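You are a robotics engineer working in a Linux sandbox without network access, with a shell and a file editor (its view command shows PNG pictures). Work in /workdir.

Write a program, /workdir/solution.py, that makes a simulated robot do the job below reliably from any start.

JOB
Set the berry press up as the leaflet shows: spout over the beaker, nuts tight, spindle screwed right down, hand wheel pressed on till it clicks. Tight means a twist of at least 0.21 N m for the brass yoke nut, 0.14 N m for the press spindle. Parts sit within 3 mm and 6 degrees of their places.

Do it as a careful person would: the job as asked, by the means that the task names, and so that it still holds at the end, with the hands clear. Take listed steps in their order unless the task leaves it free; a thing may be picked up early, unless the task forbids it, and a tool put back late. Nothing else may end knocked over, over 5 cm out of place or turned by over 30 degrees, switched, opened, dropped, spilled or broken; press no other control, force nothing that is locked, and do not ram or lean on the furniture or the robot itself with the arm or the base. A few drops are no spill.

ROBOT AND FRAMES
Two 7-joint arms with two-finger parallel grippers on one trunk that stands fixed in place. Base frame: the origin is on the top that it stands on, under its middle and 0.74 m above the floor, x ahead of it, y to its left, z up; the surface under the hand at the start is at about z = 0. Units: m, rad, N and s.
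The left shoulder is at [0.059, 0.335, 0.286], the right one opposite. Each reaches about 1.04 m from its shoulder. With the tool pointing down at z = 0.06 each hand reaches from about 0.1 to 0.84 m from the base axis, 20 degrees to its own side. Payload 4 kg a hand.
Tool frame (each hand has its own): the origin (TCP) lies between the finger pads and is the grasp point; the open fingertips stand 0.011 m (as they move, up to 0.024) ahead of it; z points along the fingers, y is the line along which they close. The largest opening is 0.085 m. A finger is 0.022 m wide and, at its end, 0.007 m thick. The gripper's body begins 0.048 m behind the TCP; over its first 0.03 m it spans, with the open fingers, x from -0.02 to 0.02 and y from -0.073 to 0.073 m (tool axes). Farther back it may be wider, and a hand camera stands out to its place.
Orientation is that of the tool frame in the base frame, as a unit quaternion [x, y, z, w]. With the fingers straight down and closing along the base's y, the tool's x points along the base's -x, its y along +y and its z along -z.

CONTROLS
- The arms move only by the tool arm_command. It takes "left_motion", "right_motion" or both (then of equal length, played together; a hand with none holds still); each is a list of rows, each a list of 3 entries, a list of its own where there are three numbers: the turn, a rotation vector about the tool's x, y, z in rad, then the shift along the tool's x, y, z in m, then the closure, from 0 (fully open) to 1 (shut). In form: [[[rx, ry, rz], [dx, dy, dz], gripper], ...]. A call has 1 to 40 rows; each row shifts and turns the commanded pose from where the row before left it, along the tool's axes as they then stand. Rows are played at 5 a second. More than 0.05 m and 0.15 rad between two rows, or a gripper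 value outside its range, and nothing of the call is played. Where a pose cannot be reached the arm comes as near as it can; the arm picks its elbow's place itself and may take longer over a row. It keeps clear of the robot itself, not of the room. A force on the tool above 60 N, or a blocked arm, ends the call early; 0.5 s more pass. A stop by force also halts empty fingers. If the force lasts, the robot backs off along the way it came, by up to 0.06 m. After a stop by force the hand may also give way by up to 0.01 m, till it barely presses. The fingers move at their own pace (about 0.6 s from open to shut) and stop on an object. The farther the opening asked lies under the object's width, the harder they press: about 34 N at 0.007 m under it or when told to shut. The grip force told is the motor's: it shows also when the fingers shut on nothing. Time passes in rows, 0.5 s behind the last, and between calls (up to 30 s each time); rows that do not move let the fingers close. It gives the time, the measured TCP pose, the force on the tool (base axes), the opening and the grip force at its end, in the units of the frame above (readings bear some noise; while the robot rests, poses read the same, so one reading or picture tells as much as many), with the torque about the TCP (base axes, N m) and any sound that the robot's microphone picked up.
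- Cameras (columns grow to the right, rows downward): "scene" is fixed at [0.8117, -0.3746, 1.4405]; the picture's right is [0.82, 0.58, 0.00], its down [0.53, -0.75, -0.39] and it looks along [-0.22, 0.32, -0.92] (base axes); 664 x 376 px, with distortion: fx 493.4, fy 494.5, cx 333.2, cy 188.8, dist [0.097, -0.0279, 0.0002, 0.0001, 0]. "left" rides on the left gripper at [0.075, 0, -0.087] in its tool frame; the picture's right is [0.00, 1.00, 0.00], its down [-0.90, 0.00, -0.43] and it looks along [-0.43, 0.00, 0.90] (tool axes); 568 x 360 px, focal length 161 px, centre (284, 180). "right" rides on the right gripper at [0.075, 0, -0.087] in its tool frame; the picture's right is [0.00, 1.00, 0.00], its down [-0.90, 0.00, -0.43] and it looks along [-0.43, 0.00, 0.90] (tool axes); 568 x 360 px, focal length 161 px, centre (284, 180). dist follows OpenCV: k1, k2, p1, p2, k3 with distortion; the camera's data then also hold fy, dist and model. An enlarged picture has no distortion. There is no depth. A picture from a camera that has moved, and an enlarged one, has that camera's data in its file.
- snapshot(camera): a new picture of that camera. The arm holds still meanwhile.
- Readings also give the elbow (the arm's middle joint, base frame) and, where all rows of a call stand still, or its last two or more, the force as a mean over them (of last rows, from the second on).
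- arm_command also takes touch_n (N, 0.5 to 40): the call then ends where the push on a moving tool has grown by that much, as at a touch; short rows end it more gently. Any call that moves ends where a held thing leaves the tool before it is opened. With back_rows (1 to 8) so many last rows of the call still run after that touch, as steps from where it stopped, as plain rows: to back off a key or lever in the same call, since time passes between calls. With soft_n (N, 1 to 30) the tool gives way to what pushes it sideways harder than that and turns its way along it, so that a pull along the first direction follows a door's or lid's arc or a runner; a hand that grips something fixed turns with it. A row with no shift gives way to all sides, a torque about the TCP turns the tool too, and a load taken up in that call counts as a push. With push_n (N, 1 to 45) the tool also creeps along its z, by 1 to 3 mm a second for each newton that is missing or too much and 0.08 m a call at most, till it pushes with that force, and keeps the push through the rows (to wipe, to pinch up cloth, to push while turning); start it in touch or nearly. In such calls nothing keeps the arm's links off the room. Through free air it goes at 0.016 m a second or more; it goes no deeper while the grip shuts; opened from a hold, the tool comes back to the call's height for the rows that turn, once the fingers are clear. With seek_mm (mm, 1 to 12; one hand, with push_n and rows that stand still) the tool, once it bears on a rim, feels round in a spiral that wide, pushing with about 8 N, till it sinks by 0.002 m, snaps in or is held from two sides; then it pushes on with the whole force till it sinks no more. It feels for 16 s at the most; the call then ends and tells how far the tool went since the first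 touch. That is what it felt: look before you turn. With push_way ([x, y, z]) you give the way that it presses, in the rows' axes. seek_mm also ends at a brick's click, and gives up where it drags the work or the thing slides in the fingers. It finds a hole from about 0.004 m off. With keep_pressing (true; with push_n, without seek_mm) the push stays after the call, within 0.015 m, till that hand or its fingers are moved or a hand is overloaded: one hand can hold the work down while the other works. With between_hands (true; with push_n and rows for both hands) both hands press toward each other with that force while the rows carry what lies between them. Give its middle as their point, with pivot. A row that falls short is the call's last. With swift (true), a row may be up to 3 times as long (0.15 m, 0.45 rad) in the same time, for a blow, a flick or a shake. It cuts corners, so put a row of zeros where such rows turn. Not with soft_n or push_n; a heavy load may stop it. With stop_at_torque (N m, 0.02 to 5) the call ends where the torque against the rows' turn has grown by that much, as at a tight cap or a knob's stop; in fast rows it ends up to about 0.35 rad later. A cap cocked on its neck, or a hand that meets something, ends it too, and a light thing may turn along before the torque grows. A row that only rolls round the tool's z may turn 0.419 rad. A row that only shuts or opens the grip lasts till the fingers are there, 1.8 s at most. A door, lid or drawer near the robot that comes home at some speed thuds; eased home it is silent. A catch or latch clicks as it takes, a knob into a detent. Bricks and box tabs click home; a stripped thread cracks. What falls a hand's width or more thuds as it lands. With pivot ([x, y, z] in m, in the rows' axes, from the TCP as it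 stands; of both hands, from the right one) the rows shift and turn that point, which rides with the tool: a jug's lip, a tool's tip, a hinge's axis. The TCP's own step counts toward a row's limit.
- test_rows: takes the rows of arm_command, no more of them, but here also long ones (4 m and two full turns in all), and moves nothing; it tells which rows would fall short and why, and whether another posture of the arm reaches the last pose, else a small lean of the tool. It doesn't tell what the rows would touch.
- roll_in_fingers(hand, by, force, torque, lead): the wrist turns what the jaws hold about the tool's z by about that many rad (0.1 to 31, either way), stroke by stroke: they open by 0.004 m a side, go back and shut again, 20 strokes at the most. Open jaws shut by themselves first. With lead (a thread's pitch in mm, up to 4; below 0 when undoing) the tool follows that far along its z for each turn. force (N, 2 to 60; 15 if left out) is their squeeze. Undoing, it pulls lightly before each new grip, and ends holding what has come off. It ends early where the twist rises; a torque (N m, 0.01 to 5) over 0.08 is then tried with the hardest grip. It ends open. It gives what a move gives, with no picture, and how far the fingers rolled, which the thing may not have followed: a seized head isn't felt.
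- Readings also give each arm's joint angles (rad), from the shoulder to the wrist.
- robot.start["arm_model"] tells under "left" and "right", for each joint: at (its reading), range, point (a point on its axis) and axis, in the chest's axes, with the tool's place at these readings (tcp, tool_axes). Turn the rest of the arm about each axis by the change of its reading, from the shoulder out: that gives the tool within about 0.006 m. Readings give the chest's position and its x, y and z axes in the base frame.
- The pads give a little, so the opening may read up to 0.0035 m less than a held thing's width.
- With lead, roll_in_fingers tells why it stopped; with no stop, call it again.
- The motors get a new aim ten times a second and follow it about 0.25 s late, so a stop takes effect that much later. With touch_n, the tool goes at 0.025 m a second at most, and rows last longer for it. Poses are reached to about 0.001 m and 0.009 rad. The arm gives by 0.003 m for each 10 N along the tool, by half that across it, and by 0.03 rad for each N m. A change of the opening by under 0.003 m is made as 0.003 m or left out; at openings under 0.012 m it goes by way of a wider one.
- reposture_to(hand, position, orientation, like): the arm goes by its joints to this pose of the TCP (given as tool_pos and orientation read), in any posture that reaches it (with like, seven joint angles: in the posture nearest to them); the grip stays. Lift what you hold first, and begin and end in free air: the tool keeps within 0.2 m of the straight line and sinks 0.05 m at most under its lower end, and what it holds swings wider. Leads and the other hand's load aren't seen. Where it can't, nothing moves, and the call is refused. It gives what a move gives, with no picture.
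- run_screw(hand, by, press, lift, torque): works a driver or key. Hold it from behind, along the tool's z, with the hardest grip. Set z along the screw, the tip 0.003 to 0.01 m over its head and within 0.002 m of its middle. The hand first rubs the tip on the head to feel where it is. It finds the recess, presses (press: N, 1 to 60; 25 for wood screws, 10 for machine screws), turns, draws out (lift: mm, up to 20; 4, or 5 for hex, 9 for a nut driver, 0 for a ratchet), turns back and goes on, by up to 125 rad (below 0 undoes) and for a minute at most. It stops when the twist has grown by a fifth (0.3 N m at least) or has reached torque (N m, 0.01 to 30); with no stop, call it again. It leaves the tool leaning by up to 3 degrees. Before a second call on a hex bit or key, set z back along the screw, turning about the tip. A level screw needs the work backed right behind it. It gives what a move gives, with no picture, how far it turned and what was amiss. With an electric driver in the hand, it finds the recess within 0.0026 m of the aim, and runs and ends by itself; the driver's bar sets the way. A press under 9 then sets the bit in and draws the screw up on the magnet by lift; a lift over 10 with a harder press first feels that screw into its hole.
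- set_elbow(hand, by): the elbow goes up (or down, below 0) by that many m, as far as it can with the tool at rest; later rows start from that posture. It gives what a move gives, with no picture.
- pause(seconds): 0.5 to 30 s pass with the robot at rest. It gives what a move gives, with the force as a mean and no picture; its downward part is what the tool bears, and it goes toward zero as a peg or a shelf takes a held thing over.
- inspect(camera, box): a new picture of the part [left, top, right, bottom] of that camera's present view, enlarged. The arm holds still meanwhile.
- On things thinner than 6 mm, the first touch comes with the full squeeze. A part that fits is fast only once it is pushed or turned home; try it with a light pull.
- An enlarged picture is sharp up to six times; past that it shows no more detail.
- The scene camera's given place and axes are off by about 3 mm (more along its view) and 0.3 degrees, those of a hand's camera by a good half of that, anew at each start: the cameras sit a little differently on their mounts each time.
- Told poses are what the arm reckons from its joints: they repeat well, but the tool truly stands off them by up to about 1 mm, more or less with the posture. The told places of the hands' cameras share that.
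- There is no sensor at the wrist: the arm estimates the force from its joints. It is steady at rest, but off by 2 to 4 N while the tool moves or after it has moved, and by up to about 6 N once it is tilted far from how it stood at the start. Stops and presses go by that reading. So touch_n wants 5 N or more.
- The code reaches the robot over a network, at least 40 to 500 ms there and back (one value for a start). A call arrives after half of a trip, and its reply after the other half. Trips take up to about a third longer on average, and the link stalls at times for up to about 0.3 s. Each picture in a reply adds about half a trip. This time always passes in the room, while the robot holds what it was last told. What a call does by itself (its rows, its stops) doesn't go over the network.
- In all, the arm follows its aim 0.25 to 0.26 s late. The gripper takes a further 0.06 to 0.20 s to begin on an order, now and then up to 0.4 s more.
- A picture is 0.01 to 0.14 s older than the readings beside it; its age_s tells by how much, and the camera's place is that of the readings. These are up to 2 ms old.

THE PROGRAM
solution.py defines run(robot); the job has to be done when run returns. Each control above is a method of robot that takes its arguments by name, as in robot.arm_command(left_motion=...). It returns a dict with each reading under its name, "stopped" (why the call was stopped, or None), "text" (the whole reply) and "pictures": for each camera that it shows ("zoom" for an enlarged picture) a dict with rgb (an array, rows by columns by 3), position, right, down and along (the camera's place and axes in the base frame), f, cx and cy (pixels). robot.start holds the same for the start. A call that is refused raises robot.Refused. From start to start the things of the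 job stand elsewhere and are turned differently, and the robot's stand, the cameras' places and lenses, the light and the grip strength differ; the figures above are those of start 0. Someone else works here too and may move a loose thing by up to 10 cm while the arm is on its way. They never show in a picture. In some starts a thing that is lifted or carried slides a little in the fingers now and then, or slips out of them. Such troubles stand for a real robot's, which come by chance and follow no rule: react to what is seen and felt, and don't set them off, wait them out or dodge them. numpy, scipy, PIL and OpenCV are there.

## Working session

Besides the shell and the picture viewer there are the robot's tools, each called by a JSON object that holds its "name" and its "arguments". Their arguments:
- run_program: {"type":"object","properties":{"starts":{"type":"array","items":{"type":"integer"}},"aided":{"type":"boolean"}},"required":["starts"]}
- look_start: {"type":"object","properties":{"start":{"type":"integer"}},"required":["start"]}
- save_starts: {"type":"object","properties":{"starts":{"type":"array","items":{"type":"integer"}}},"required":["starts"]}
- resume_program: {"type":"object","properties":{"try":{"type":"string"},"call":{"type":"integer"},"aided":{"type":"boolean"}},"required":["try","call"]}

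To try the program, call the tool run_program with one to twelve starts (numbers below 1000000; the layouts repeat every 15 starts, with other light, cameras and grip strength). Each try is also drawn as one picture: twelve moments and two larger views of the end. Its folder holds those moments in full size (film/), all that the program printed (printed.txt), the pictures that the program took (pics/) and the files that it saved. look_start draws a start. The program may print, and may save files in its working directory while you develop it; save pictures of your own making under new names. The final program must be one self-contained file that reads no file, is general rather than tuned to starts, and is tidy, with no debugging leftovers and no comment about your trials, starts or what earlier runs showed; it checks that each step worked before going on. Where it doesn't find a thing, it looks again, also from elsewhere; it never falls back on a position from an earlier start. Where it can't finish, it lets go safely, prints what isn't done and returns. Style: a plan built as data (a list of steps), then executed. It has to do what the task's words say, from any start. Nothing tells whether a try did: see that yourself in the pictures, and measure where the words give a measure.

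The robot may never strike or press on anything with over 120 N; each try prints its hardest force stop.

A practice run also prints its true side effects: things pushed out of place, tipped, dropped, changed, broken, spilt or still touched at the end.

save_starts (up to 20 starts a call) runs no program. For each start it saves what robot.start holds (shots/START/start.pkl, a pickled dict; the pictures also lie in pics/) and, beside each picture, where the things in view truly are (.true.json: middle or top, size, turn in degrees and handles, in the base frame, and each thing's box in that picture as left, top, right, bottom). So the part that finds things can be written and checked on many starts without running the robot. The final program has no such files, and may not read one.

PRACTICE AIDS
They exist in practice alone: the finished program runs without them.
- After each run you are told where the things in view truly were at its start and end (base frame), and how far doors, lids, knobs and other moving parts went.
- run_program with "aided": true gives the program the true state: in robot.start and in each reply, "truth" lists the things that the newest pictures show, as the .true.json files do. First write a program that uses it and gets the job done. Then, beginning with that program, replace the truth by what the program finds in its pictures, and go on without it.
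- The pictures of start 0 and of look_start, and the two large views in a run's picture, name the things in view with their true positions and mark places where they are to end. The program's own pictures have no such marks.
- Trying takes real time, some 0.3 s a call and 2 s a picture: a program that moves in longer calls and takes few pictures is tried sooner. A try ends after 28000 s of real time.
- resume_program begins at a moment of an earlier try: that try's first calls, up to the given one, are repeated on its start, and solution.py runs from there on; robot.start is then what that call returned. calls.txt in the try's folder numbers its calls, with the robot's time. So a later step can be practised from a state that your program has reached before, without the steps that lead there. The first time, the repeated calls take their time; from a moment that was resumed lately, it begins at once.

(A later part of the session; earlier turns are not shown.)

```bash
cd /workdir && cat src/e_survey.py
```

```text
# ---------------------------------------------------------------------------------------------
# Finding things by their colours
# ---------------------------------------------------------------------------------------------

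# Mean and spread of log(red / green), log(green / blue) and log(brightness), less the table's.
COLOURS = {
    "table": ((0.0, 0.005, -0.03), (0.02, 0.04, 0.12)),
    "shade": ((0.005, 0.01, -0.45), (0.03, 0.06, 0.22)),
    "wood": ((0.07, 0.14, -0.08), (0.03, 0.055, 0.16)),
    "brass": ((0.1, 0.45, -0.2), (0.08, 0.16, 0.25)),
    "brown": ((0.27, 0.14, -0.75), (0.09, 0.1, 0.3)),
    "red": ((0.85, -0.05, -0.85), (0.28, 0.1, 0.33)),
    "pale": ((-0.04, -0.14, 0.0), (0.025, 0.055, 0.25)),
    "black": ((-0.02, -0.12, -1.45), (0.05, 0.09, 0.35)),
}
BUFF = np.array([0.085, 0.235, 5.2])
CELL = 0.004


def colour_shares(view):
    """For each pixel, how likely each of COLOURS is; all zero where the hand is in the way."""
    logs = np.log(cv2.GaussianBlur(view.rgb.astype(np.float32), (0, 0), 0.6) + 12)
    tints = np.dstack([logs[..., 0] - logs[..., 1], logs[..., 1] - logs[..., 2], logs.mean(2)])
    ground = carry(inverse(view.camera), grid(np.arange(0.1, 1.0, 0.008), span(0.4, 0.008), [0]))
    samples = view.sample(tints, view.pixels(ground[view.shows(ground)])[None])[0]
    table = BUFF
    for width in (2.5, 1.5, 1, 1, 1):
        weights = np.exp(-0.5 * (((samples - table) / (width * np.array([0.02, 0.025, 0.12]))) ** 2).sum(1))
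        table = (weights @ samples + 1e-3 * table) / (weights.sum() + 1e-3)
    tints -= table.astype(np.float32)
    reddest = np.percentile(tints[..., 0], 99.7)
    tints[..., :2] *= np.clip(1.05 / reddest, 0.9, 1.35) if reddest > 0.55 else 1.0
    plain = np.exp(-0.5 * (((tints - np.float32([0.005, 0.02, -0.05])) / np.float32([0.025, 0.04, 0.15])) ** 2).sum(2))
    sums = cv2.blur(cv2.blur(np.dstack([plain[..., None] * tints, plain]), (61, 61)), (61, 61))
    tints -= sums[..., :3] / (sums[..., 3:] + 0.15)
    odds = np.dstack([(1 + (((tints - np.float32(mean)) / np.float32(spread)) ** 2).sum(2) / 8) ** -5.5
                      / np.prod(spread) ** 0.5 for mean, spread in COLOURS.values()])
    free = cv2.resize(view.shows(view.rays).astype(np.float32), tuple(view.size.tolist()))
    return (odds / odds.sum(2, keepdims=True) * free[..., None]).astype(np.float32)


class Survey:
    """Plans of the table's colours at any height, drawn from several views."""

    def __init__(self, views):
        self.views = views
        self.cells = np.stack(np.meshgrid(np.arange(-0.1, 1.2, CELL), span(0.72, CELL), indexing="ij"), -1)
        self.leave_out([])
        self.shares = [colour_shares(view) for view in views]

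    def leave_out(self, things):
        """From now on, leave out what these things hide."""
        self.plans = {}
        for view in self.views:
            view.screen(things)

    def plan(self, colours, z):
        z = round(z / CELL) * CELL
        if z not in self.plans:
            points = np.dstack([self.cells, np.full(self.cells.shape[:2], z)])
            total = 0.0
            for view, shares in zip(self.views, self.shares):
                seen = carry(inverse(view.camera), points)
                spots, weights = view.pixels(seen), (view.unscreened(seen) / norm(seen, axis=-1)).astype(np.float32)
                total += np.dstack([view.sample(half, spots) for half in np.dsplit(shares, 2)]) * weights[..., None]
            self.plans[z] = total / (total.sum(2, keepdims=True) + 0.3)
        return sum(self.plans[z][..., list(COLOURS).index(name)] for name in colours.split())

    def share(self, colours, points):
        """How much of these colours the table's plane shows at points."""
        cells = np.round((points[..., :2] - self.cells[0, 0]) / CELL).astype(int)
        cells = np.clip(cells, 0, np.array(self.cells.shape[:2]) - 1)
        return self.plan(colours, 0.0)[cells[..., 0], cells[..., 1]]

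    def find_leaflet(self):
        """The leaflet's pose, by its colours and the lines that are printed on it."""
        moves = rigid(lattice(x=span(0.03, 0.005), y=span(0.02, 0.005), rz=span(0.1, 0.025)))
        found = []
        for pose, _ in self.candidates(LEAFLET, [], 12):
            scores = np.zeros(len(moves))
            for view in self.views:
                relative = inverse(view.camera) @ pose
                edges = visible_edges(view, relative, leaflet_edges)
                if len(edges):
                    scores += len(edges) * view.agreement(relative @ moves, edges, 0.002)
            found.append((scores.max(), pose @ moves[scores.argmax()]))
        return max(found, key=lambda pair: pair[0])[1]

    def find_wall(self, leaflet):
        """The wall, by where the table's colour ends behind the leaflet; it is taken to be a little nearer."""
        moves = lattice(y=np.arange(0.11, 0.17, 0.002), rz=span(0.14, 0.005))
        poses, line = leaflet @ rigid(moves), grid(span(0.5, 0.02), [0], [0])
        scores = -0.2 * abs(moves[:, 5]) - 2.0 * abs(moves[:, 1] - 0.125)
        for view, away in itertools.product(self.views, (0.008, 0.02)):
            sides = [carry(inverse(view.camera) @ poses, line + step) for step in ([0, -away, 0], [0, 0, away])]
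            table, wall = (view.sample(view.blueness, view.pixels(points)) for points in sides)
            scores += (np.clip(wall - table, -0.3, 0.3) * view.shows(sides[0]) * view.shows(sides[1])).sum(1)
        return poses[scores.argmax()] @ at(y=-0.005)

    def follow_frame(self, frame):
        """The frame's pose by its edges, round about where it was."""
        views = self.nearest(frame.pose, base_edges)
        trials = lattice(x=span(0.11, 0.007), y=span(0.11, 0.007), rz=span(0.8, 0.07))
        pose, _ = fit_pose(views, skeleton_edges, frame.pose, [0.1, 0.1, 0, 0, 0, 1], trials, None, 0.006)
        return fit_standing(views, Thing(FRAME, pose), 0.003, skeleton_edges, 0.03, sink=0.0)

    def match(self, kind):
        """For each cell, how well the kind's looks fit there at best, and at which yaw."""
        plans = [self.plan(colours, z) for colours, z, _ in kind.looks]
        period = 2 * np.pi / (1 if kind is SPINDLE else len(kind.turns))
        yaws = np.arange(0, period, np.radians(7.5)) if period > 1 else [0.0]
        best, best_yaw = np.zeros((2, *self.cells.shape[:2]))
        for yaw in yaws:
            score = 1.0
            for plan, (_, _, points) in zip(plans, kind.looks):
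                spots = np.round(points @ at(yaw=yaw)[:2, :2].T / CELL).astype(int)
                half = abs(spots).max()
                kernel = np.zeros((2 * half + 1, 2 * half + 1), np.float32)
                np.add.at(kernel, tuple((spots + half).T), 1 / len(spots))
                score = score * (cv2.filter2D(plan, -1, kernel, borderType=cv2.BORDER_CONSTANT) + 0.002)
            best_yaw[score > best] = yaw
            best = np.maximum(best, score)
        return best ** (1 / len(plans)), best_yaw

    def nearest(self, pose, model):
        """The hands' nearest views that show most of a model's edges."""
        views = []
        for view in sorted(self.views, key=lambda view: norm(view.camera[:3, 3] - pose[:3, 3])):
            relative = inverse(view.camera) @ pose
            share = len(visible_edges(view, relative, model)) / len(model(inverse(relative)[:3, 3]))
            if view.tool is not None and share > 0.6:
                views.append(view)
        return views[:4]

    def bear_out(self, thing):
        """The pose near by at which a thing's edges fit the views best, and how well."""
        kind, pose = thing.kind, thing.pose
        model = {PAN: rim_edges, SPINDLE: spindle_outline}.get(kind, kind.edges)
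        views = self.nearest(pose, model)
        if not views:
            return pose, 0.2
        if kind is SPINDLE:
            pose, support = fit_lying(views, thing, 0.014)
            return pose, max(support, 0.0) * len(views) / (len(views) + 0.3)
        middle = at(*thing.points(model).mean(0))
        steps = span(0.027 if kind is PAN else 0.015, 0.003)
        trials = lattice(x=steps, y=steps, rz=span(0.1 if kind in (FRAME, YOKE, HOLDER) else 0.0, 0.05))
        trials = middle @ rigid(trials) @ inverse(middle) @ pose
        scores = 0.0
        for view in views:
            edges = visible_edges(view, inverse(view.camera) @ pose, model)
            scores = scores + view.agreement(inverse(view.camera) @ trials, edges[::len(edges) // 60 + 1], 0.001)
        return trials[scores.argmax()], max(scores.max(), 0.0) / (len(views) + 0.3)

    def candidates(self, kind, others, count):
        """The poses on the table, beside the other things, at which the kind's colours fit best, with their scores."""
        scores, yaws = self.match(kind)
        ground = np.dstack([self.cells, np.full(scores.shape, 0.008)])
        for other in others:
            if {kind, other.kind} != {SPINDLE, HOLDER}:
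                scores[other.distance(ground) < 0.005] = 0
        for _ in range(count):
            cell = np.unravel_index(scores.argmax(), scores.shape)
            pose = at(*self.cells[cell], yaw=yaws[cell])
            yield pose @ LYING if kind is SPINDLE else pose, scores[cell]
            scores[norm(self.cells - self.cells[cell], axis=2) < max(0.028, kind.radius / 5)] = 0

    def find(self, thing, others):
        """The likeliest pose of a thing by colours and edges, rather near to where it was, and not where it was missed."""
        found = []
        for pose, colours in self.candidates(thing.kind, others, 12):
            pose, edges = self.bear_out(replace(thing, pose=pose))
            near = 1 + np.exp(-(norm(pose[:2, 3] - thing.pose[:2, 3]) / 0.13) ** 2) / 2
            doubts = sum(norm(pose[:3, 3] - spot) < 0.015 for spot in thing.missed_at)
            found.append((colours ** 2 * (edges + 0.15) * near * 0.75 ** doubts, pose))
        return max(found, key=lambda pair: pair[0])[1]
```

```bash
cd /workdir && cat src/d_arm.py
```

```text
# ---------------------------------------------------------------------------------------------
# One arm: its reach, its outline, its moves and its camera
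# ---------------------------------------------------------------------------------------------

UPPER_ARM, FOREARM, HAND_LENGTH = 0.4208, 0.3143, 0.3095
ELBOW = 0.076
FULL_OPENING = 0.0851
LENS = rigid([0.075, 0, -0.087, 0, -0.4445, 0]) @ at(yaw=np.pi / 2)
WIDE_BOX = [70, 0, 498, 271]
TOUCH = 6.0


def hand_boxes(opening):
    """Corners of boxes (tool frame) round what the hand hides from its own camera."""
    tip, half = fingertip(opening), opening / 2
    boxes = [(np.array([-0.04, -0.04, -0.15]), np.array([0.03, 0.04, -0.055]))]
    for wide, y0, y1, z0, z1 in ((0.012, half - 0.001, half + 0.013, tip - 0.04, tip + 0.001),
                                 (0.020, half - 0.006, half + 0.032, tip - 0.06, tip - 0.037),
                                 (0.020, 0.0, 0.07, -0.09, tip - 0.055)):
        boxes.append((np.array([-wide, y0, z0]), np.array([wide, y1, z1])))
        boxes.append((np.array([-wide, -y1, z0]), np.array([wide, -y0, z1])))
    return boxes


def hand_balls(opening):
    """Balls (tool frame: x, y, z, radius) that fill the hand and its camera."""
    tip, half = fingertip(opening), opening / 2
    finger = [(x, half + radius, tip - back, radius) for x in (-0.0075, 0, 0.0075)
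              for back, radius in ((0.0035, 0.0035), (0.011, 0.004), (0.02, 0.005), (0.03, 0.006))]
    finger += [(0, half + 0.011, tip - 0.044, 0.016), (0, half + 0.018, tip - 0.056, 0.016),
               (0, 0.034 + 0.55 * half, -0.06, 0.017), (0, 0.052 + 0.1 * half, -0.085, 0.015)]
    body = [(0, 0, -z, 0.039) for z in np.arange(0.085, 0.33, 0.03)]
    body += [(0.083, 0, -0.095, 0.024), (0.055, 0, -0.11, 0.016), (-0.04, 0, -0.088, 0.02)]
    body += [(0.06, y, -0.14, 0.025) for y in (-0.028, 0, 0.028)]
    finger = np.array(finger)
    return np.vstack([finger, finger * [1, -1, 1, 1], body])


def finger_edges(eye):
    """Edge points (tool frame) of the open fingers' pads."""
    edges = []
    for side in (1, -1):
        face = [[0.0119, side * y, z] for y, z in ((0.0435, 0.006), (0.0489, 0.006), (0.0489, -0.0273), (0.0435, -0.0273))]
        edges += [stroke(a, b, count) for a, b, count in zip(face, face[1:] + face[:1], (5, 12, 5, 12))]
        edges.append(stroke([-0.0101, side * 0.0426, 0.006], [-0.0101, side * 0.0426, -0.0273]))
    return np.vstack(edges)


def placed(poses, balls):
    """Balls given in the frame(s) of poses, in the outer frame."""
    centres = carry(poses, balls[:, :3])
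    return np.concatenate([centres, np.broadcast_to(balls[:, 3:], centres.shape[:-1] + (1,))], -1)


def link_balls(shoulder, elbows, wrists):
    """Balls along the upper arm and the forearm, with larger ones at the elbow and the wrist."""
    elbows, wrists = elbows[..., None, :], wrists[..., None, :]
    centres = np.concatenate([shoulder + np.linspace(0.45, 1, 6)[:, None] * (elbows - shoulder),
                              elbows + np.linspace(0.15, 1, 7)[:, None] * (wrists - elbows)], -2)
    radii = np.array([0.052] * 4 + [0.062, ELBOW, 0.062] + [0.052] * 5 + [0.058])
    return np.concatenate([centres, np.broadcast_to(radii[:, None], centres.shape[:-1] + (1,))], -1)


def tool_pose(stances):
    """Pose(s) from stances: x, y, z, the lean about two level axes that turn with the tool, and its heading."""
    stances = np.asarray(stances, float)
    return rigid(stances * [1, 1, 1, 0, 0, 1]) @ rigid(stances * [0, 0, 0, 1, 1, 0]) @ DOWN


def between(stances, step=0.02, turn=0.1, eased=False):
    """Stances along the straight legs from each stance to the next, the first one left out."""
    legs = []
    for start, end in zip(stances, stances[1:]):
        way = end - start
        count = max(norm(way[:3]) / step, (norm(way[3:5]) + abs(way[5])) / turn, 1)
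        pace = np.ones(int(np.ceil(count)))
        if eased:
            pace = np.r_[0.4, pace, 0.4]
        legs.append(start + np.cumsum(pace)[:, None] / pace.sum() * way)
    return np.vstack(legs)


class Chain:
    """An arm's joints, to foresee where the robot will put its elbow."""

    def __init__(self, model, chest):
        self.zero, self.limits = np.array(model["at"]), np.array(model["range"])
        self.points, self.axes = carry(chest, model["point"]), np.array(model["axis"]) @ chest[:3, :3].T
        self.tool = chest @ frame_from(*model["tool_axes"], model["tcp"])
        self.twists = np.zeros((7, 4, 4))
        self.twists[:, :3, :3] = np.cross(np.eye(3), self.axes[:, None])
        self.twists[:, :3, 3] = np.cross(self.points, self.axes)

    def place(self, angles):
        """The tool's pose, a point on each joint's axis, and how the tool moves with each joint."""
        change = (angles - self.zero)[:, None, None]
        turns = np.eye(4) + np.sin(change) * self.twists + (1 - np.cos(change)) * (self.twists @ self.twists)
        links = np.array(list(itertools.accumulate(turns, np.matmul)))
        tool, points = links[-1] @ self.tool, carry(links, self.points[:, None])[:, 0]
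        axes = (links[:, :3, :3] @ self.axes[..., None])[..., 0]
        return tool, points, np.vstack([np.cross(axes, tool[:3, 3] - points).T, axes.T])

    def slack(self, angles):
        return np.minimum(angles - self.limits[:, 0], self.limits[:, 1] - angles).min()

    def track(self, angles, poses):
        """Follow the poses with the least joint motion: angles, elbows and wrists; None beyond the arm's range."""
        found, least = [], min(0.04, self.slack(angles) - 0.03)
        for pose in poses:
            for _ in range(2):
                tool, points, slopes = self.place(angles)
                error = np.r_[pose[:3, 3] - tool[:3, 3], np.cross(tool[:3, :3].T, pose[:3, :3].T).sum(0) / 2]
                angles = angles + slopes.T @ np.linalg.solve(slopes @ slopes.T + 1e-4 * np.eye(6), error)
            if self.slack(angles) < least or norm(error[:3]) > 0.015:
                return None
            found.append((angles, points[3], points[5]))
        return [np.array(column) for column in zip(*found)]

    def swings(self, angles):
        """The angles as the elbow swings to either side with the tool at rest."""
        pose = self.place(angles)[0]
        yield angles
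        for side, now in ((1, angles), (-1, angles)):
            for _ in range(16):
                slopes = self.place(now)[2]
                free = np.linalg.svd(slopes)[2][-1]
                tracked = self.track(now + 0.08 * side * free * np.sign(np.linalg.det([*slopes, free])), [pose])
                if tracked is None:
                    break
                now = tracked[0][0]
                yield now

    def rolled(self, angles, turn):
        """The angles once the tool has rolled by turn, or as far as the wrist lets it."""
        for _ in range(8):
            tracked = self.track(angles, [self.place(angles)[0] @ at(yaw=turn / 8)])
            angles = tracked[0][0] if tracked else angles
        return angles


class Arm:
    def __init__(self, robot, readings, name):
        self.robot, self.readings, self.name = robot, readings, name
        self.side = 1 if name == "left" else -1
        self.shoulder = np.array([0.059, 0.33 * self.side, 0.286])
        self.chain = Chain(readings["arm_model"][name], frame_from(*readings["chest axes"], readings["chest position"]))
        self.lens = LENS
        self.closure = 0.0
        self.rest = None
        self.load = self.grip = self.held = None

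    # What it reads

    def reading(self, name):
        return np.asarray(self.readings[f"{self.name}_{name}"], float)

    @property
    def pose(self):
        return frame_from(*Rotation.from_quat(self.reading("orientation")).as_matrix().T, self.reading("tool_pos"))

    @property
    def opening(self):
        return float(self.reading("opening"))

    @property
    def angles(self):
        return self.reading("joint angles")

    def holds(self):
        return abs(self.opening - self.grip.width) < 0.004 and self.opening > self.grip.width / 2

    def body(self):
        """The arm as a thing that is in the other arm's way."""
        tool, points, _ = self.chain.place(self.angles)
        hand = carry(tool, [[0.02, 0, -0.13], [0, 0, -0.04]])
        rods = [rod(points[1], points[3], 0.06), rod(points[3], points[5], 0.06), rod(points[5], hand[0], 0.055),
                rod(*hand, 0.09)]
        return Thing(Kind("arm", 9.0, 9.0, rods), np.eye(4))

    # What it can reach

    def wrist(self, poses):
        return poses[..., :3, 3] - HAND_LENGTH * poses[..., :3, 2]

    def bearing(self, poses):
        way = self.wrist(poses) - self.shoulder
        return np.arctan2(way[..., 1], way[..., 0])

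    def elbow(self, poses):
        """Where the elbow is when it is at its highest."""
        way = self.wrist(poses) - self.shoulder
        length = norm(way, axis=-1, keepdims=True)
        over = UP - way[..., 2:] * way / length ** 2
        ahead = np.minimum((UPPER_ARM ** 2 - FOREARM ** 2 + length ** 2) / (2 * length), UPPER_ARM)
        return (self.shoulder + ahead * way / length
                + np.sqrt(UPPER_ARM ** 2 - ahead ** 2) * over / norm(over, axis=-1, keepdims=True))

    def stance(self, poses, heading=None):
        """The stance(s) of pose(s), with the heading nearest to the one given, or to an untwisted wrist."""
        upright = poses[..., 2, :3] * [1, -1, -1]
        sine = np.hypot(upright[..., 0], upright[..., 1]) + 1e-12
        stances = np.zeros(poses.shape[:-2] + (6,))
        stances[..., 3:5] = upright[..., [1, 0]] * [1, -1] * (np.arctan2(sine, upright[..., 2]) / sine)[..., None]
        middle = self.bearing(poses) if heading is None else heading
        stances[..., 5] = middle + wrap(yaw_of(poses @ DOWN @ rigid(-stances)) - middle)
        stances[..., :3] = poses[..., :3, 3]
        return stances

    def present(self):
        return self.stance(self.pose, self.bearing(self.pose) - self.side * self.angles[6])

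    def twist(self, stances):
        return stances[..., 5] - self.bearing(tool_pose(stances))

    def reach(self, poses):
        """How far the arm is from the ends of its reach at each pose, in about metres; below 0 is beyond them."""
        way = self.wrist(poses) - self.shoulder
        forearm = self.wrist(poses) - self.elbow(poses)
        bend = np.arccos(np.clip((forearm * poses[..., :3, 2]).sum(-1) / norm(forearm, axis=-1), -1, 1))
        length = norm(way, axis=-1)
        return np.min([0.727 - length, length - 0.265, norm(way[..., :2], axis=-1) - 0.13, 0.2 * (1.98 - bend)], axis=0)

    def ease(self, stances):
        """Like reach, with the wrist's twist counted in."""
        return np.minimum(self.reach(tool_pose(stances)), 0.1 * (2.7 - abs(self.twist(stances))))

    def within_reach(self, stance):
        """The stance, leaned about the TCP by as little as brings it into reach."""
        pose = tool_pose(stance)
        leans = np.array(sorted(span(0.35, 0.025), key=abs))
        swing = at(*stance[:3], self.bearing(pose))
        poses = swing @ rigid(lattice(ry=leans)) @ inverse(swing) @ pose
        return self.stance(poses[np.minimum(self.reach(poses), 0.004).argmax()], stance[5])

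    def rows(self, stances):
        poses = np.concatenate([[self.pose], tool_pose(stances)])
        steps = inverse(poses[:-1]) @ poses[1:]
        return [[turn.tolist(), step[:3, 3].tolist(), self.closure] for turn, step in zip(turn_of(steps), steps)]

    def can_follow(self, stances):
        """Whether the robot's own check lets the arm go through these stances."""
        path = between([self.present(), *stances], step=0.12, turn=0.4)[:40]
        try:
            return "every row is in reach" in self.robot.test_rows(**{f"{self.name}_motion": self.rows(path)})
        except self.robot.Refused:
            return False

    # How it moves

    def call(self, control, **arguments):
        """Use one of the robot's controls, and keep track of the load."""
        try:
            reply = getattr(self.robot, control)(**arguments)
        except self.robot.Refused as refusal:
            raise Trouble(f"{control} was refused: {refusal}") from refusal
        self.readings.update(reply)
        if self.load:
            self.load.pose = self.pose @ self.held
            if not self.holds() or "left the tool" in (reply.get("stopped") or ""):
                thing, self.load = self.load, None
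                thing.pose = level(thing.pose, 0.0)
                raise Lost(f"the {thing.kind.name} slipped out of the fingers")
        return reply

    def play(self, rows, **options):
        for first in range(0, len(rows), 40):
            reply = self.call("arm_command", **{f"{self.name}_motion": rows[first:first + 40]}, **options)
            if reply["stopped"]:
                break
        return reply

    def still(self, count=1):
        return [[[0, 0, 0], [0, 0, 0], self.closure]] * count

    def follow(self, stances, step=0.04, slack=0.003, short=0.005, **options):
        """Go through the stances in free air, and mend what is left over at the end if it is more than slack."""
        goal = tool_pose(stances[-1])
        path = between([self.present(), *stances], step, 0.14, eased=True)
        for _ in range(4):
            for piece in np.array_split(path, (len(path) + 38) // 39):
                stopped = self.play(self.rows(piece) + self.still(), **options)["stopped"]
                if stopped:
                    raise Lost(f"the {self.name} arm met something on its way: {stopped}")
            error = inverse(self.pose) @ goal
            left_over = norm(error[:3, 3]) + 0.08 * norm(turn_of(error))
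            if left_over < slack or left_over > 0.03:
                break
            path = between([self.present(), stances[-1]], 0.01, 0.05)
        if left_over > short:
            raise Trouble(f"the {self.name} arm fell short")

    def glide(self, pose, step=0.02, **options):
        """Go straight to a pose near by."""
        self.follow([self.stance(pose, self.present()[5])], step, **options)

    def withdraw(self, pose, step=0.015):
        """Go straight to a pose near by, leaning as far as the reach asks."""
        self.follow([self.within_reach(self.stance(pose, self.present()[5]))], step, short=0.03)

    def sink(self, depth, force=TOUCH, step=0.0015):
        """Go straight down by depth at most; tells whether something was touched on the way."""
        count = int(np.ceil(depth / step))
        row = [[0, 0, 0], (self.pose[2, :3] * -depth / count).tolist(), self.closure]
        return bool(self.play([row] * count, touch_n=force)["stopped"])

    def bear_down(self, force, rows=8, **options):
        return self.play(self.still(rows), push_n=force, push_way=(-self.pose[2, :3]).tolist(), **options)

    def set_fingers(self, opening, wait=True):
        self.closure = float(np.clip(1 - opening / FULL_OPENING, 0, 1))
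        if wait:
            self.play(self.still(2))

    def reposture(self, angles):
        """Swing the elbow, so that the tool stands as before with these joint angles."""
        if norm(angles - self.angles) > 0.05:
            self.call("reposture_to", hand=self.name, position=self.reading("tool_pos").tolist(),
                      orientation=self.reading("orientation").tolist(), like=angles.tolist())

    def unwind(self):
        """Turn the shoulder back where it stands turned over, if the upper arm is about upright."""
        mirrored = self.angles * [1, -1, 1, 1, 1, 1, 1] - np.pi * np.sign(self.angles) * [1, 0, 1, 0, 0, 0, 0]
        if norm(mirrored) < norm(self.angles) - 0.4 and abs(self.angles[1]) < 0.2:
            self.reposture(mirrored)

    # What it sees

    def calibrate(self, picture):
        """Find where the camera sits on the hand, from a picture of the open fingers."""
        steps = span(0.006, 0.001)
        shift, support = fit_edges([View(picture, np.eye(4))], finger_edges, lambda x: [inverse(LENS @ rigid(x))],
                                   [0.003] * 3 + [0] * 3, lattice(x=steps, y=steps, z=steps), 0.001)
        if support > 0.7:
            self.lens = LENS @ rigid(shift)
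        return support > 0.7

    def view(self, picture, screens=()):
        return View(picture, self.pose @ self.lens, self.pose, self.opening, screens)

    def would_see(self, poses, points):
        """Which share of the points the camera would see past the hand and its load, at each pose of the tool."""
        blank = {"rgb": np.zeros((360, 568, 3)), "f": 170.0, "cx": 284, "cy": 180}
        view = View(blank, self.lens, np.eye(4), self.opening, [Thing(self.load.kind, self.held)])
        seen = carry(inverse(poses @ self.lens), points)
        return view.shows(seen.reshape(-1, 3)).reshape(seen.shape[:2]).mean(1)

    def look(self, points=None, margin=0.0, screens=()):
        """An enlarged picture that holds the points (base frame) with a margin round them, or a wide one."""
        box = WIDE_BOX
        if points is not None:
            seen = carry(inverse(self.pose @ self.lens), points)
            spots = np.array([284, 180]) + 161.1 * seen[:, :2] / np.maximum(seen[:, 2:], 0.01)
            border = 161.1 * 1.3 * margin / max(seen[:, 2].mean(), 0.01)
            low, high = spots.min(0) - border, spots.max(0) + border
            half = np.clip(max((high - low) / [568, 360]), 1 / 6, 0.9) * np.array([284, 180])
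            middle = np.clip((low + high) / 2, half, [568, 360] - half)
            box = [int(round(v)) for v in (*(middle - half), *(middle + half))]
        return self.view(self.call("inspect", camera=self.name, box=box)["pictures"]["zoom"], screens)
```

```bash
cd /workdir && cat src/f_room.py src/g_measure.py
```

```text
# ---------------------------------------------------------------------------------------------
# The room: where a hand may go, and by which route
# ---------------------------------------------------------------------------------------------

HOVER = 0.09
ROOMY, NARROW = 0.025, 0.008
WRIST = np.array([[0, 0, -0.15, 0.0]])


class Room:
    def __init__(self, arms):
        self.arms = arms
        self.things = []

    def obstacles(self, arm, *left_out):
        return ([thing for thing in self.things if thing is not arm.load and thing not in left_out]
                + [other.body() for other in self.arms if other is not arm])

    @staticmethod
    def clearance(balls, obstacles):
        """For each set of balls, the least gap to the obstacles; the table may be come closer to."""
        points, radii = balls[..., :3], balls[..., 3]
        gaps = np.minimum(10 * (points[..., 2] - radii - 0.0012), 0.05)
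        for thing in obstacles:
            middle = carry(thing.pose, [[0, 0, thing.kind.height / 2]])[0]
            near = ((points - middle) ** 2).sum(-1) < (np.hypot(thing.kind.radius, thing.kind.height / 2) + 0.1) ** 2
            if near.any():
                gaps[near] = np.minimum(gaps[near], thing.distance(points[near]) - radii[near])
        return gaps.min(-1)

    def costs(self, arm, poses, opening, obstacles, backs=(0.0,), lifts=(), least=0.002):
        """How awkward each pose of the tool is, with its way out backwards and upwards; inf where it won't do."""
        stances = arm.stance(poses)
        ease = arm.ease(stances)
        costs = np.full(ease.shape, np.inf)
        fit = (ease > 0) & (poses[..., 2, 2] < -0.4)
        poses = poses[fit]
        if len(poses):
            shifted = np.array([poses @ at(z=-back) for back in backs] + [raised(poses, lift) for lift in lifts])
            gap = self.clearance(placed(shifted, hand_balls(opening)), obstacles).min(0)
            gap = np.minimum(gap, self.clearance(link_balls(arm.shoulder, arm.elbow(poses), arm.wrist(poses)),
                                                 obstacles) - 0.01)
            costs[fit] = np.where(gap > least, 0.06 * arm.twist(stances[fit]) ** 2 + 0.8 * np.exp(-gap / 0.008)
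                                  + 0.3 * np.exp(-ease[fit] / 0.025), np.inf)
        return costs

    @staticmethod
    def postures(arm, angles, obstacles, stroke=0.0):
        """A few joint angles for one pose of the tool; those that keep the elbow up and well clear come first."""
        chain = arm.chain
        postures = list(chain.swings(angles))
        ends = [[chain.rolled(posture, side * stroke / 2) for posture in postures] for side in (1, -1) if stroke]
        elbows = np.array([[chain.place(posture)[1][3] for posture in stage] for stage in [postures, *ends]])
        gaps = np.min([thing.distance(elbows) for thing in obstacles], axis=(0, 1)) - ELBOW
        costs = norm(elbows - arm.elbow(chain.place(angles)[0]), axis=2).max(0) + 0.25 * np.exp(-gaps / 0.04)
        costs += [np.exp(-chain.slack(posture) / 0.05) for posture in postures]
        costs[0] -= 0.02 if stroke else 0.06
        chosen = []
        for index in costs.argsort():
            if (gaps[index] > 0 or not index) and all(norm(postures[index] - other) > 0.3 for other in chosen):
                chosen.append(postures[index])
        return chosen[:4] or [angles]

    def trace(self, arm, postures, stances, balls, obstacles, want):
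        """The joint angles at both ends of a path, if it keeps a gap of want, or about what it has at an end."""
        path = np.vstack([stances[0], between(stances, 0.015, 0.12)])
        poses = tool_pose(path)
        ease = arm.ease(path)
        if ease.min() < min(0.0, ease[0] - 0.003, ease[-1] - 0.003):
            return None

        def keeps(gaps, ends):
            needs = [min(gaps[end], 0.8 * gaps[end], 0.8 * want) - 0.002
                     + 0.15 * norm(path[:, :2] - path[end, :2], axis=1)
                     + 0.006 * norm(path[:, 3:] - path[end, 3:], axis=1) for end in ends]
            return (gaps >= np.minimum(want, np.min(needs, axis=0))).all() and gaps[-1] > -0.002

        if keeps(self.clearance(placed(poses, balls), obstacles), (0, -1)):
            for angles in postures:
                tracked = arm.chain.track(angles, poses)
                if tracked and keeps(self.clearance(link_balls(arm.shoulder, *tracked[1:]), obstacles), (0,)):
                    return angles, tracked[0][-1]
        return None

    def routes(self, arm, angles, start, end, balls, obstacles):
        """Clear routes between two stances, with the joint angles at both ends; short and roomy ones first."""
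        ways = [[start, end]]
        for height in (0.16, 0.22, 0.28, 0.34, 0.4, 0.46):
            up, down = (arm.within_reach(np.r_[s[:2], max(s[2], height), s[3:]]) for s in (start, end))
            ways += [[start, up, down, end], [start, up, end], [start, down, end]]
            for x, y in ((0.26, 0), (0.4, 0), (0.4, 0.18), (0.4, -0.18), (0.55, 0.1), (0.38, 0.36)):
                first, last = (np.r_[x, y * arm.side, height, s[3:]] for s in (start, end))
                ways += [[start, up, (first + last) / 2, down, end], [start, first, last, down, end],
                         [start, up, first, last, end], [start, (first + last) / 2, end]]
        ways.sort(key=lambda way: norm(np.diff(way, axis=0) * [1, 1, 1, 0.1, 0.1, 0.05], axis=1).sum())
        free = self.clearance(placed(tool_pose(start), balls), obstacles) > 0.012
        postures = self.postures(arm, angles, obstacles) if free else [angles]
        for want in (ROOMY, NARROW):
            traces = ((way[1:], self.trace(arm, postures, way, balls, obstacles, want)) for way in ways)
            yield from ((route, *ends) for route, ends in traces if ends)

    @staticmethod
    def outline(opening, load=None, held=None):
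        balls = hand_balls(opening)
        return np.vstack([balls, placed(held, load.kind.balls)]) if load else balls

    def travel(self, arm, stance):
        """Move an arm, with what it holds, to a stance."""
        opening = arm.opening if arm.load else max(arm.opening, (1 - arm.closure) * FULL_OPENING)
        balls, obstacles = self.outline(opening, arm.load, arm.held), self.obstacles(arm)
        if self.clearance(placed(arm.pose, balls), obstacles) < 0:
            arm.withdraw(raised(arm.pose, 0.04), 0.008)
        routes = self.routes(arm, arm.angles, arm.present(), stance, balls, obstacles)
        for route, angles, _ in itertools.islice(routes, 12):
            arm.reposture(angles)
            if arm.can_follow(route):
                return arm.follow(route, 0.03 if arm.load else 0.045)
        raise NoRoute(f"the {arm.name} arm has no free route")

    def choose_rest(self, arm, frame):
        """A stance in which the arm is out of the way."""
        bearings = arm.side * np.radians(np.arange(-30, 26, 5))
        stances = np.array([[*(arm.shoulder[:2] + 0.33 * np.array([np.cos(b), np.sin(b)])), 0.38, 0, 0, b]
                            for b in bearings])
        poses = tool_pose(stances)
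        gaps = self.clearance(placed(poses, hand_balls(FULL_OPENING)), self.things)
        arm.rest = stances[(10 * gaps + norm(stances[:, :2] - frame[:2, 3], axis=1)).argmax()]

    def viewpoints(self, arm, spot, distance):
        """Stances from which the camera sees a spot from about that far, the handiest first."""
        turns = lattice(rz=np.radians(np.arange(0, 360, 20)))[:, None] + lattice(ry=np.radians([0, 15, -15, 30, 45]))
        poses = at(*spot) @ rigid(turns * [0, 0, 0, 0, 0, 1]) @ rigid(turns * [0, 0, 0, 0, 1, 0])
        poses = poses.reshape(-1, 4, 4) @ DOWN @ at(x=-0.05, z=0.087 - distance)
        costs = self.costs(arm, poses, FULL_OPENING, self.obstacles(arm), least=ROOMY) + 1 + poses[:, 2, 2]
        return [(costs[i], arm.stance(poses[i])) for i in costs.argsort() if costs[i] < np.inf]


@dataclass(eq=False)
class Way:
    """One way to move a part: the arm, the grip, the part's turn about its axis, and where it is to stand."""
    cost: float
    arm: Arm
    grip: Grip
    turn: np.ndarray
    goal: np.ndarray

    def grasp(self, thing):
        return thing.pose @ self.turn @ self.grip.pose


class Planner:
    """Chooses arms and grips to take one thing from where it is to somewhere else."""

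    def __init__(self, room, thing):
        self.room, self.thing, self.kind = room, thing, thing.kind
        self.turns = rigid(lattice(rz=self.kind.turns))
        self.obstacles = {arm: room.obstacles(arm, thing) for arm in room.arms}

    def costs(self, arm, pose, grips, fitting=False):
        """Costs by grip and by turn, to take the thing from a pose or to put it there."""
        poses = pose @ self.turns @ np.array([grip.pose for grip in grips])[:, None]
        openings = np.array([grip.width + 0.01 if fitting else grip.gap for grip in grips])
        costs = np.empty(poses.shape[:2])
        for opening in set(openings):
            costs[openings == opening] = self.room.costs(arm, poses[openings == opening], opening, self.obstacles[arm],
                                                         (0, 0.015, 0.03, 0.05), (0.02, 0.04))
        return costs + np.array([grip.cost for grip in grips])[:, None] / 2

    def ways(self, start, goal, fitting):
        grips = [grip for grip in self.kind.grips if grip.seats or not fitting]
        ways = []
        for arm in self.room.arms:
            takes, puts = self.costs(arm, start, grips), self.costs(arm, goal, grips, fitting)
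            for grip, take, put in zip(grips, takes, puts):
                ways += [Way(take[i] + put[j], arm, grip, self.turns[i], goal @ self.turns[j])
                         for i in take.argsort()[:3] for j in put.argsort()[:3] if take[i] + put[j] < np.inf]
        return sorted(ways, key=lambda way: way.cost)

    def works(self, way, above):
        """Whether routes exist for the whole of a way."""
        arm, grip, room = way.arm, way.grip, self.room
        grasp = arm.stance(way.grasp(self.thing))
        goal = arm.stance(way.goal @ grip.pose)
        hover = arm.within_reach(arm.stance(tool_pose(grasp) @ at(z=-HOVER), grasp[5]))
        lift, over = (arm.within_reach(s + [0, 0, up, 0, 0, 0]) for s, up in ((grasp, HOVER), (goal, above)))
        loaded = room.outline(grip.width, self.thing, inverse(grip.pose))
        angles, obstacles = arm.angles, self.obstacles[arm]
        for start, end, balls, then in ((arm.present(), hover, hand_balls(FULL_OPENING), [grasp, lift]),
                                        (lift, over, loaded, [goal])):
            routes = itertools.islice(room.routes(arm, angles, start, end, balls, obstacles), 1)
            ends = next((room.trace(arm, [after], [end, *then], WRIST, obstacles, NARROW) for *_, after in routes), None)
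            if not ends:
                return False
            angles = ends[1]
        return True

    def first_that_works(self, ways, above, barred):
        ways = [way for way in ways if not any(norm(way.grasp(self.thing) - pose) < 0.02 for pose in barred)]
        return next((way for way in ways[:6] + ways[6:60:9] if self.works(way, above)), None)

    def direct(self, seat, above, barred):
        return self.first_that_works(self.ways(self.thing.pose, seat, True), above, barred)

    def aside(self, seat, spots, barred):
        """A way to a free spot of the table from which the thing can be taken to its seat."""
        ground = LYING if self.kind is SPINDLE else np.eye(4)
        middle = at(x=-0.048) if self.kind is SPINDLE else np.eye(4)
        yaws = [0.0] if self.kind.round and self.kind is not SPINDLE else np.radians(np.arange(0, 360, 45))
        grips = [grip for grip in self.kind.grips if grip.seats]
        puts = {arm: self.costs(arm, seat, grips, True).min(1) for arm in self.room.arms}
        for some in np.array_split(spots, max(len(spots) // 3, 1)):
            ways = []
            for spot, yaw in itertools.product(some, yaws):
                goal = at(*spot, yaw=yaw) @ middle @ ground
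                onward = min((self.costs(arm, goal, grips).min(1) + put).min() for arm, put in puts.items())
                if onward < np.inf:
                    ways += [replace(way, cost=way.cost + onward) for way in self.ways(self.thing.pose, goal, False)[:2]]
            way = self.first_that_works(sorted(ways, key=lambda way: way.cost), HOVER, barred)
            if way:
                return way
        return None


# ---------------------------------------------------------------------------------------------
# Measuring things from close by
# ---------------------------------------------------------------------------------------------

def fit_standing(views, thing, search, edges=None, turn=0.0, sink=0.0006):
    """The pose of an upright thing, within search of where it is thought to be, and how sure that is."""
    edges = edges or thing.kind.edges
    steps = span(search, max(0.001, search / 12))
    trials = lattice(x=steps, y=steps, rz=span(turn, 0.025))
    middle = thing.points(edges).mean(0) if not turn else thing.pose[:3, 3]
    return fit_pose(views, edges, thing.pose, [search, search, sink, 0, 0, turn], trials, at(*middle),
                    max(0.0012, search / 10))


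def fit_seated(views, thing, edges):
    """The pose of a part that has been set on its seat."""
    if thing.kind is PAN:
        return fit_pan(views, thing, 0.004)
    return fit_standing(views, thing, 0.005, edges, 0.0 if thing.kind.round else 0.15)


def fit_fallen(views, thing, edges):
    """The pose of a part that may sit as it should, or have come down on the press askew."""
    edges, turn = edges or thing.kind.edges, 0.0 if thing.kind.round else 0.15
    seated = fit_seated(views, thing, edges)
    steps, tilts = span(0.021, 0.003), span(0.2, 0.2)
    trials = lattice(x=steps, y=steps, z=np.arange(0, 0.034, 0.003), rx=tilts, ry=tilts, rz=span(turn, 0.15))
    axes = at(*thing.points(edges).mean(0))
    pose, _ = fit_pose(views, edges, thing.pose, [0.02, 0.02, 0.02, 0.2, 0.2, turn], trials, axes, 0.003)
    askew = fit_pose(views, edges, pose, [0.002, 0.002, 0.002, 0.05, 0.05, turn / 3], None, axes)
    return askew if askew[1] > seated[1] + 0.15 else seated


def fit_pan(views, thing, search):
    """The pan's pose, from its rim and then its spout, which a wide search looks for all round."""
    pose, _ = fit_standing(views, thing, search, rim_edges)
    turns = lattice(rz=span(np.pi if search > 0.005 else 0.12, 0.01))
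    turned, spout = fit_pose(views, spout_edges, pose, [0, 0, 0, 0, 0, 0.1], turns)
    pose, support = fit_pose(views, PAN.edges, turned if spout > 0.5 else pose, [0.002, 0.002, 0.0006, 0, 0, 0.03])
    return pose, support if spout > 0.5 or search < 0.005 else 0.0


def resting(places, holder):
    """How the spindle comes to rest on the table and the holder's foot, with its middle and heading at places."""
    stations = np.array([0.003, 0.01, 0.018, 0.026, 0.034, 0.044, 0.054, 0.062, 0.068, 0.074, 0.079, 0.086, 0.093])
    under = carry(inverse(holder.pose) @ places, np.outer(stations - 0.048, [1, 0, 0]))
    heights = spindle_radius(stations) + 0.008 * (abs(under).max(-1) < 0.0405)
    levers = stations - SPINDLE_BALANCE
    behind, ahead = levers < 0, levers > 0
    slopes = (heights[:, None, ahead] - heights[:, behind, None]) / (levers[ahead] - levers[behind, None])
    rises = (heights[:, behind, None] - slopes * levers[behind, None]).reshape(len(places), -1)
    slope = slopes.reshape(rises.shape)[np.arange(len(places)), rises.argmax(1)]
    lying = np.zeros((len(places), 6))
    lying[:, 2], lying[:, 4] = rises.max(1) + (0.048 - SPINDLE_BALANCE) * slope, np.pi / 2 - np.arctan(slope)
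    return places @ rigid(lying) @ at(z=-0.048, yaw=np.pi)


def steeliness(view, relatives):
    """For each pose of the spindle, how much bluer the picture is inside its outline than just outside."""
    eye = inverse(relatives[len(relatives) // 2])[:3, 3]
    side = np.cross(UP, eye) / np.hypot(*eye[:2])
    stations = np.r_[np.linspace(0.003, 0.075, 12), 0.082, 0.087, 0.092]
    axis, radii = np.outer(stations, UP), spindle_radius(stations)
    inner = [axis + np.outer(share * radii, side) for share in (-0.45, 0, 0.45)]
    outer = [axis + np.outer(sign * (radii + 0.004), side) for sign in (-1, 1)]
    outer += [np.outer([-wide, 0, wide], side) + z * UP for wide, z in ((0.0, -0.005), (0.008, 0.104))]
    inner, outer = (view.sample(view.blueness, view.pixels(carry(relatives, np.vstack(points)))).mean(1)
                    for points in (inner, outer))
    return inner - outer


def fit_lying(views, thing, search):
    """The pose of the spindle as it lies, by its colour and then by its edges; a wide search tries it both ways round."""
    def place_of(pose):
        return at(*carry(pose, [[0, 0, 0.048]])[0, :2], 0, np.arctan2(pose[1, 2], pose[0, 2]))

    steps = span(search, max(0.001, search / 8))
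    moves = rigid(lattice(x=steps, y=steps, rz=span(22 * search, max(0.02, 2.5 * search))))
    fits = []
    for turn in (0, np.pi) if search > 0.01 else (0,):
        poses = resting(place_of(thing.pose) @ at(yaw=turn) @ moves, thing.beneath)
        scores = np.zeros(len(poses))
        for view in views:
            relatives = inverse(view.camera) @ poses
            edges = visible_edges(view, relatives[len(poses) // 2], spindle_outline)
            if len(edges):
                scores += 0.6 * view.agreement(relatives, edges, search / 16) + 2 * steeliness(view, relatives)
        fits.append((poses[scores.argmax()], scores.max() / len(views)))
    pose, support = max(fits, key=lambda fit: fit[1])
    trials = lattice(x=span(0.005, 0.0005), y=span(0.001, 0.0005), z=span(0.001, 0.001), rz=span(0.02, 0.02))
    return fit_pose(views, spindle_edges, pose, [0.003, 0.001, 0.0006, 0, 0.006, 0.015], trials,
                    raised(place_of(pose), 0.011), 0.001)[0], support


def fit_loose(views, thing, search):
    if thing.kind is PAN:
        return fit_pan(views, thing, search)
    if thing.kind is SPINDLE and lean_of(thing.pose) > 1:
        return fit_lying(views, thing, search)
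    return fit_standing(views, thing, search, turn=0 if thing.kind.round else 10 * search)


def locate(views, thing, search):
    """Put a loose thing's pose right from some views."""
    pose, support = fit_loose(views, thing, search)
    if support < thing.kind.sure:
        thing.missed_at.append(thing.pose[:3, 3])
        raise Lost(f"the {thing.kind.name} is not where it was seen")
    thing.pose = pose


def fit_load(view, load, search):
    """The pose of a thing between the pads: where it was, or slid and swung by up to search."""
    pads = view.tool @ at(z=fingertip(view.opening) - 0.008)
    turn = 0.09 if load.kind is PAN else 0.0
    snug = fit_pose([view], load.kind.edges, load.pose, [0.001, 0.0004, 0.0004, 0.005, 0.01, 0.01 + turn],
                    lattice(x=span(0.002, 0.001), rz=span(turn, 0.01)), pads)
    steps = span(search, 0.001)
    slid = fit_pose([view], load.kind.edges, snug[0] if snug[1] > 0.4 else load.pose,
                    [0.004, 0.0004, 0.004, 0.02, 0.08, 0.02 + turn],
                    lattice(x=steps, z=steps[::2], ry=span(20 * search, 0.04)), pads)
    return slid if slid[1] > snug[1] + 0.08 else snug


def measure_load(arm, search):
    """Find how the load sits in the fingers; tells whether it was found."""
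    load = arm.load
    pose, support = fit_load(arm.look(load.points(), search + 0.003), load, search)
    if support >= load.kind.sure:
        load.pose, arm.held = pose, inverse(arm.pose) @ pose
    return support >= load.kind.sure
```

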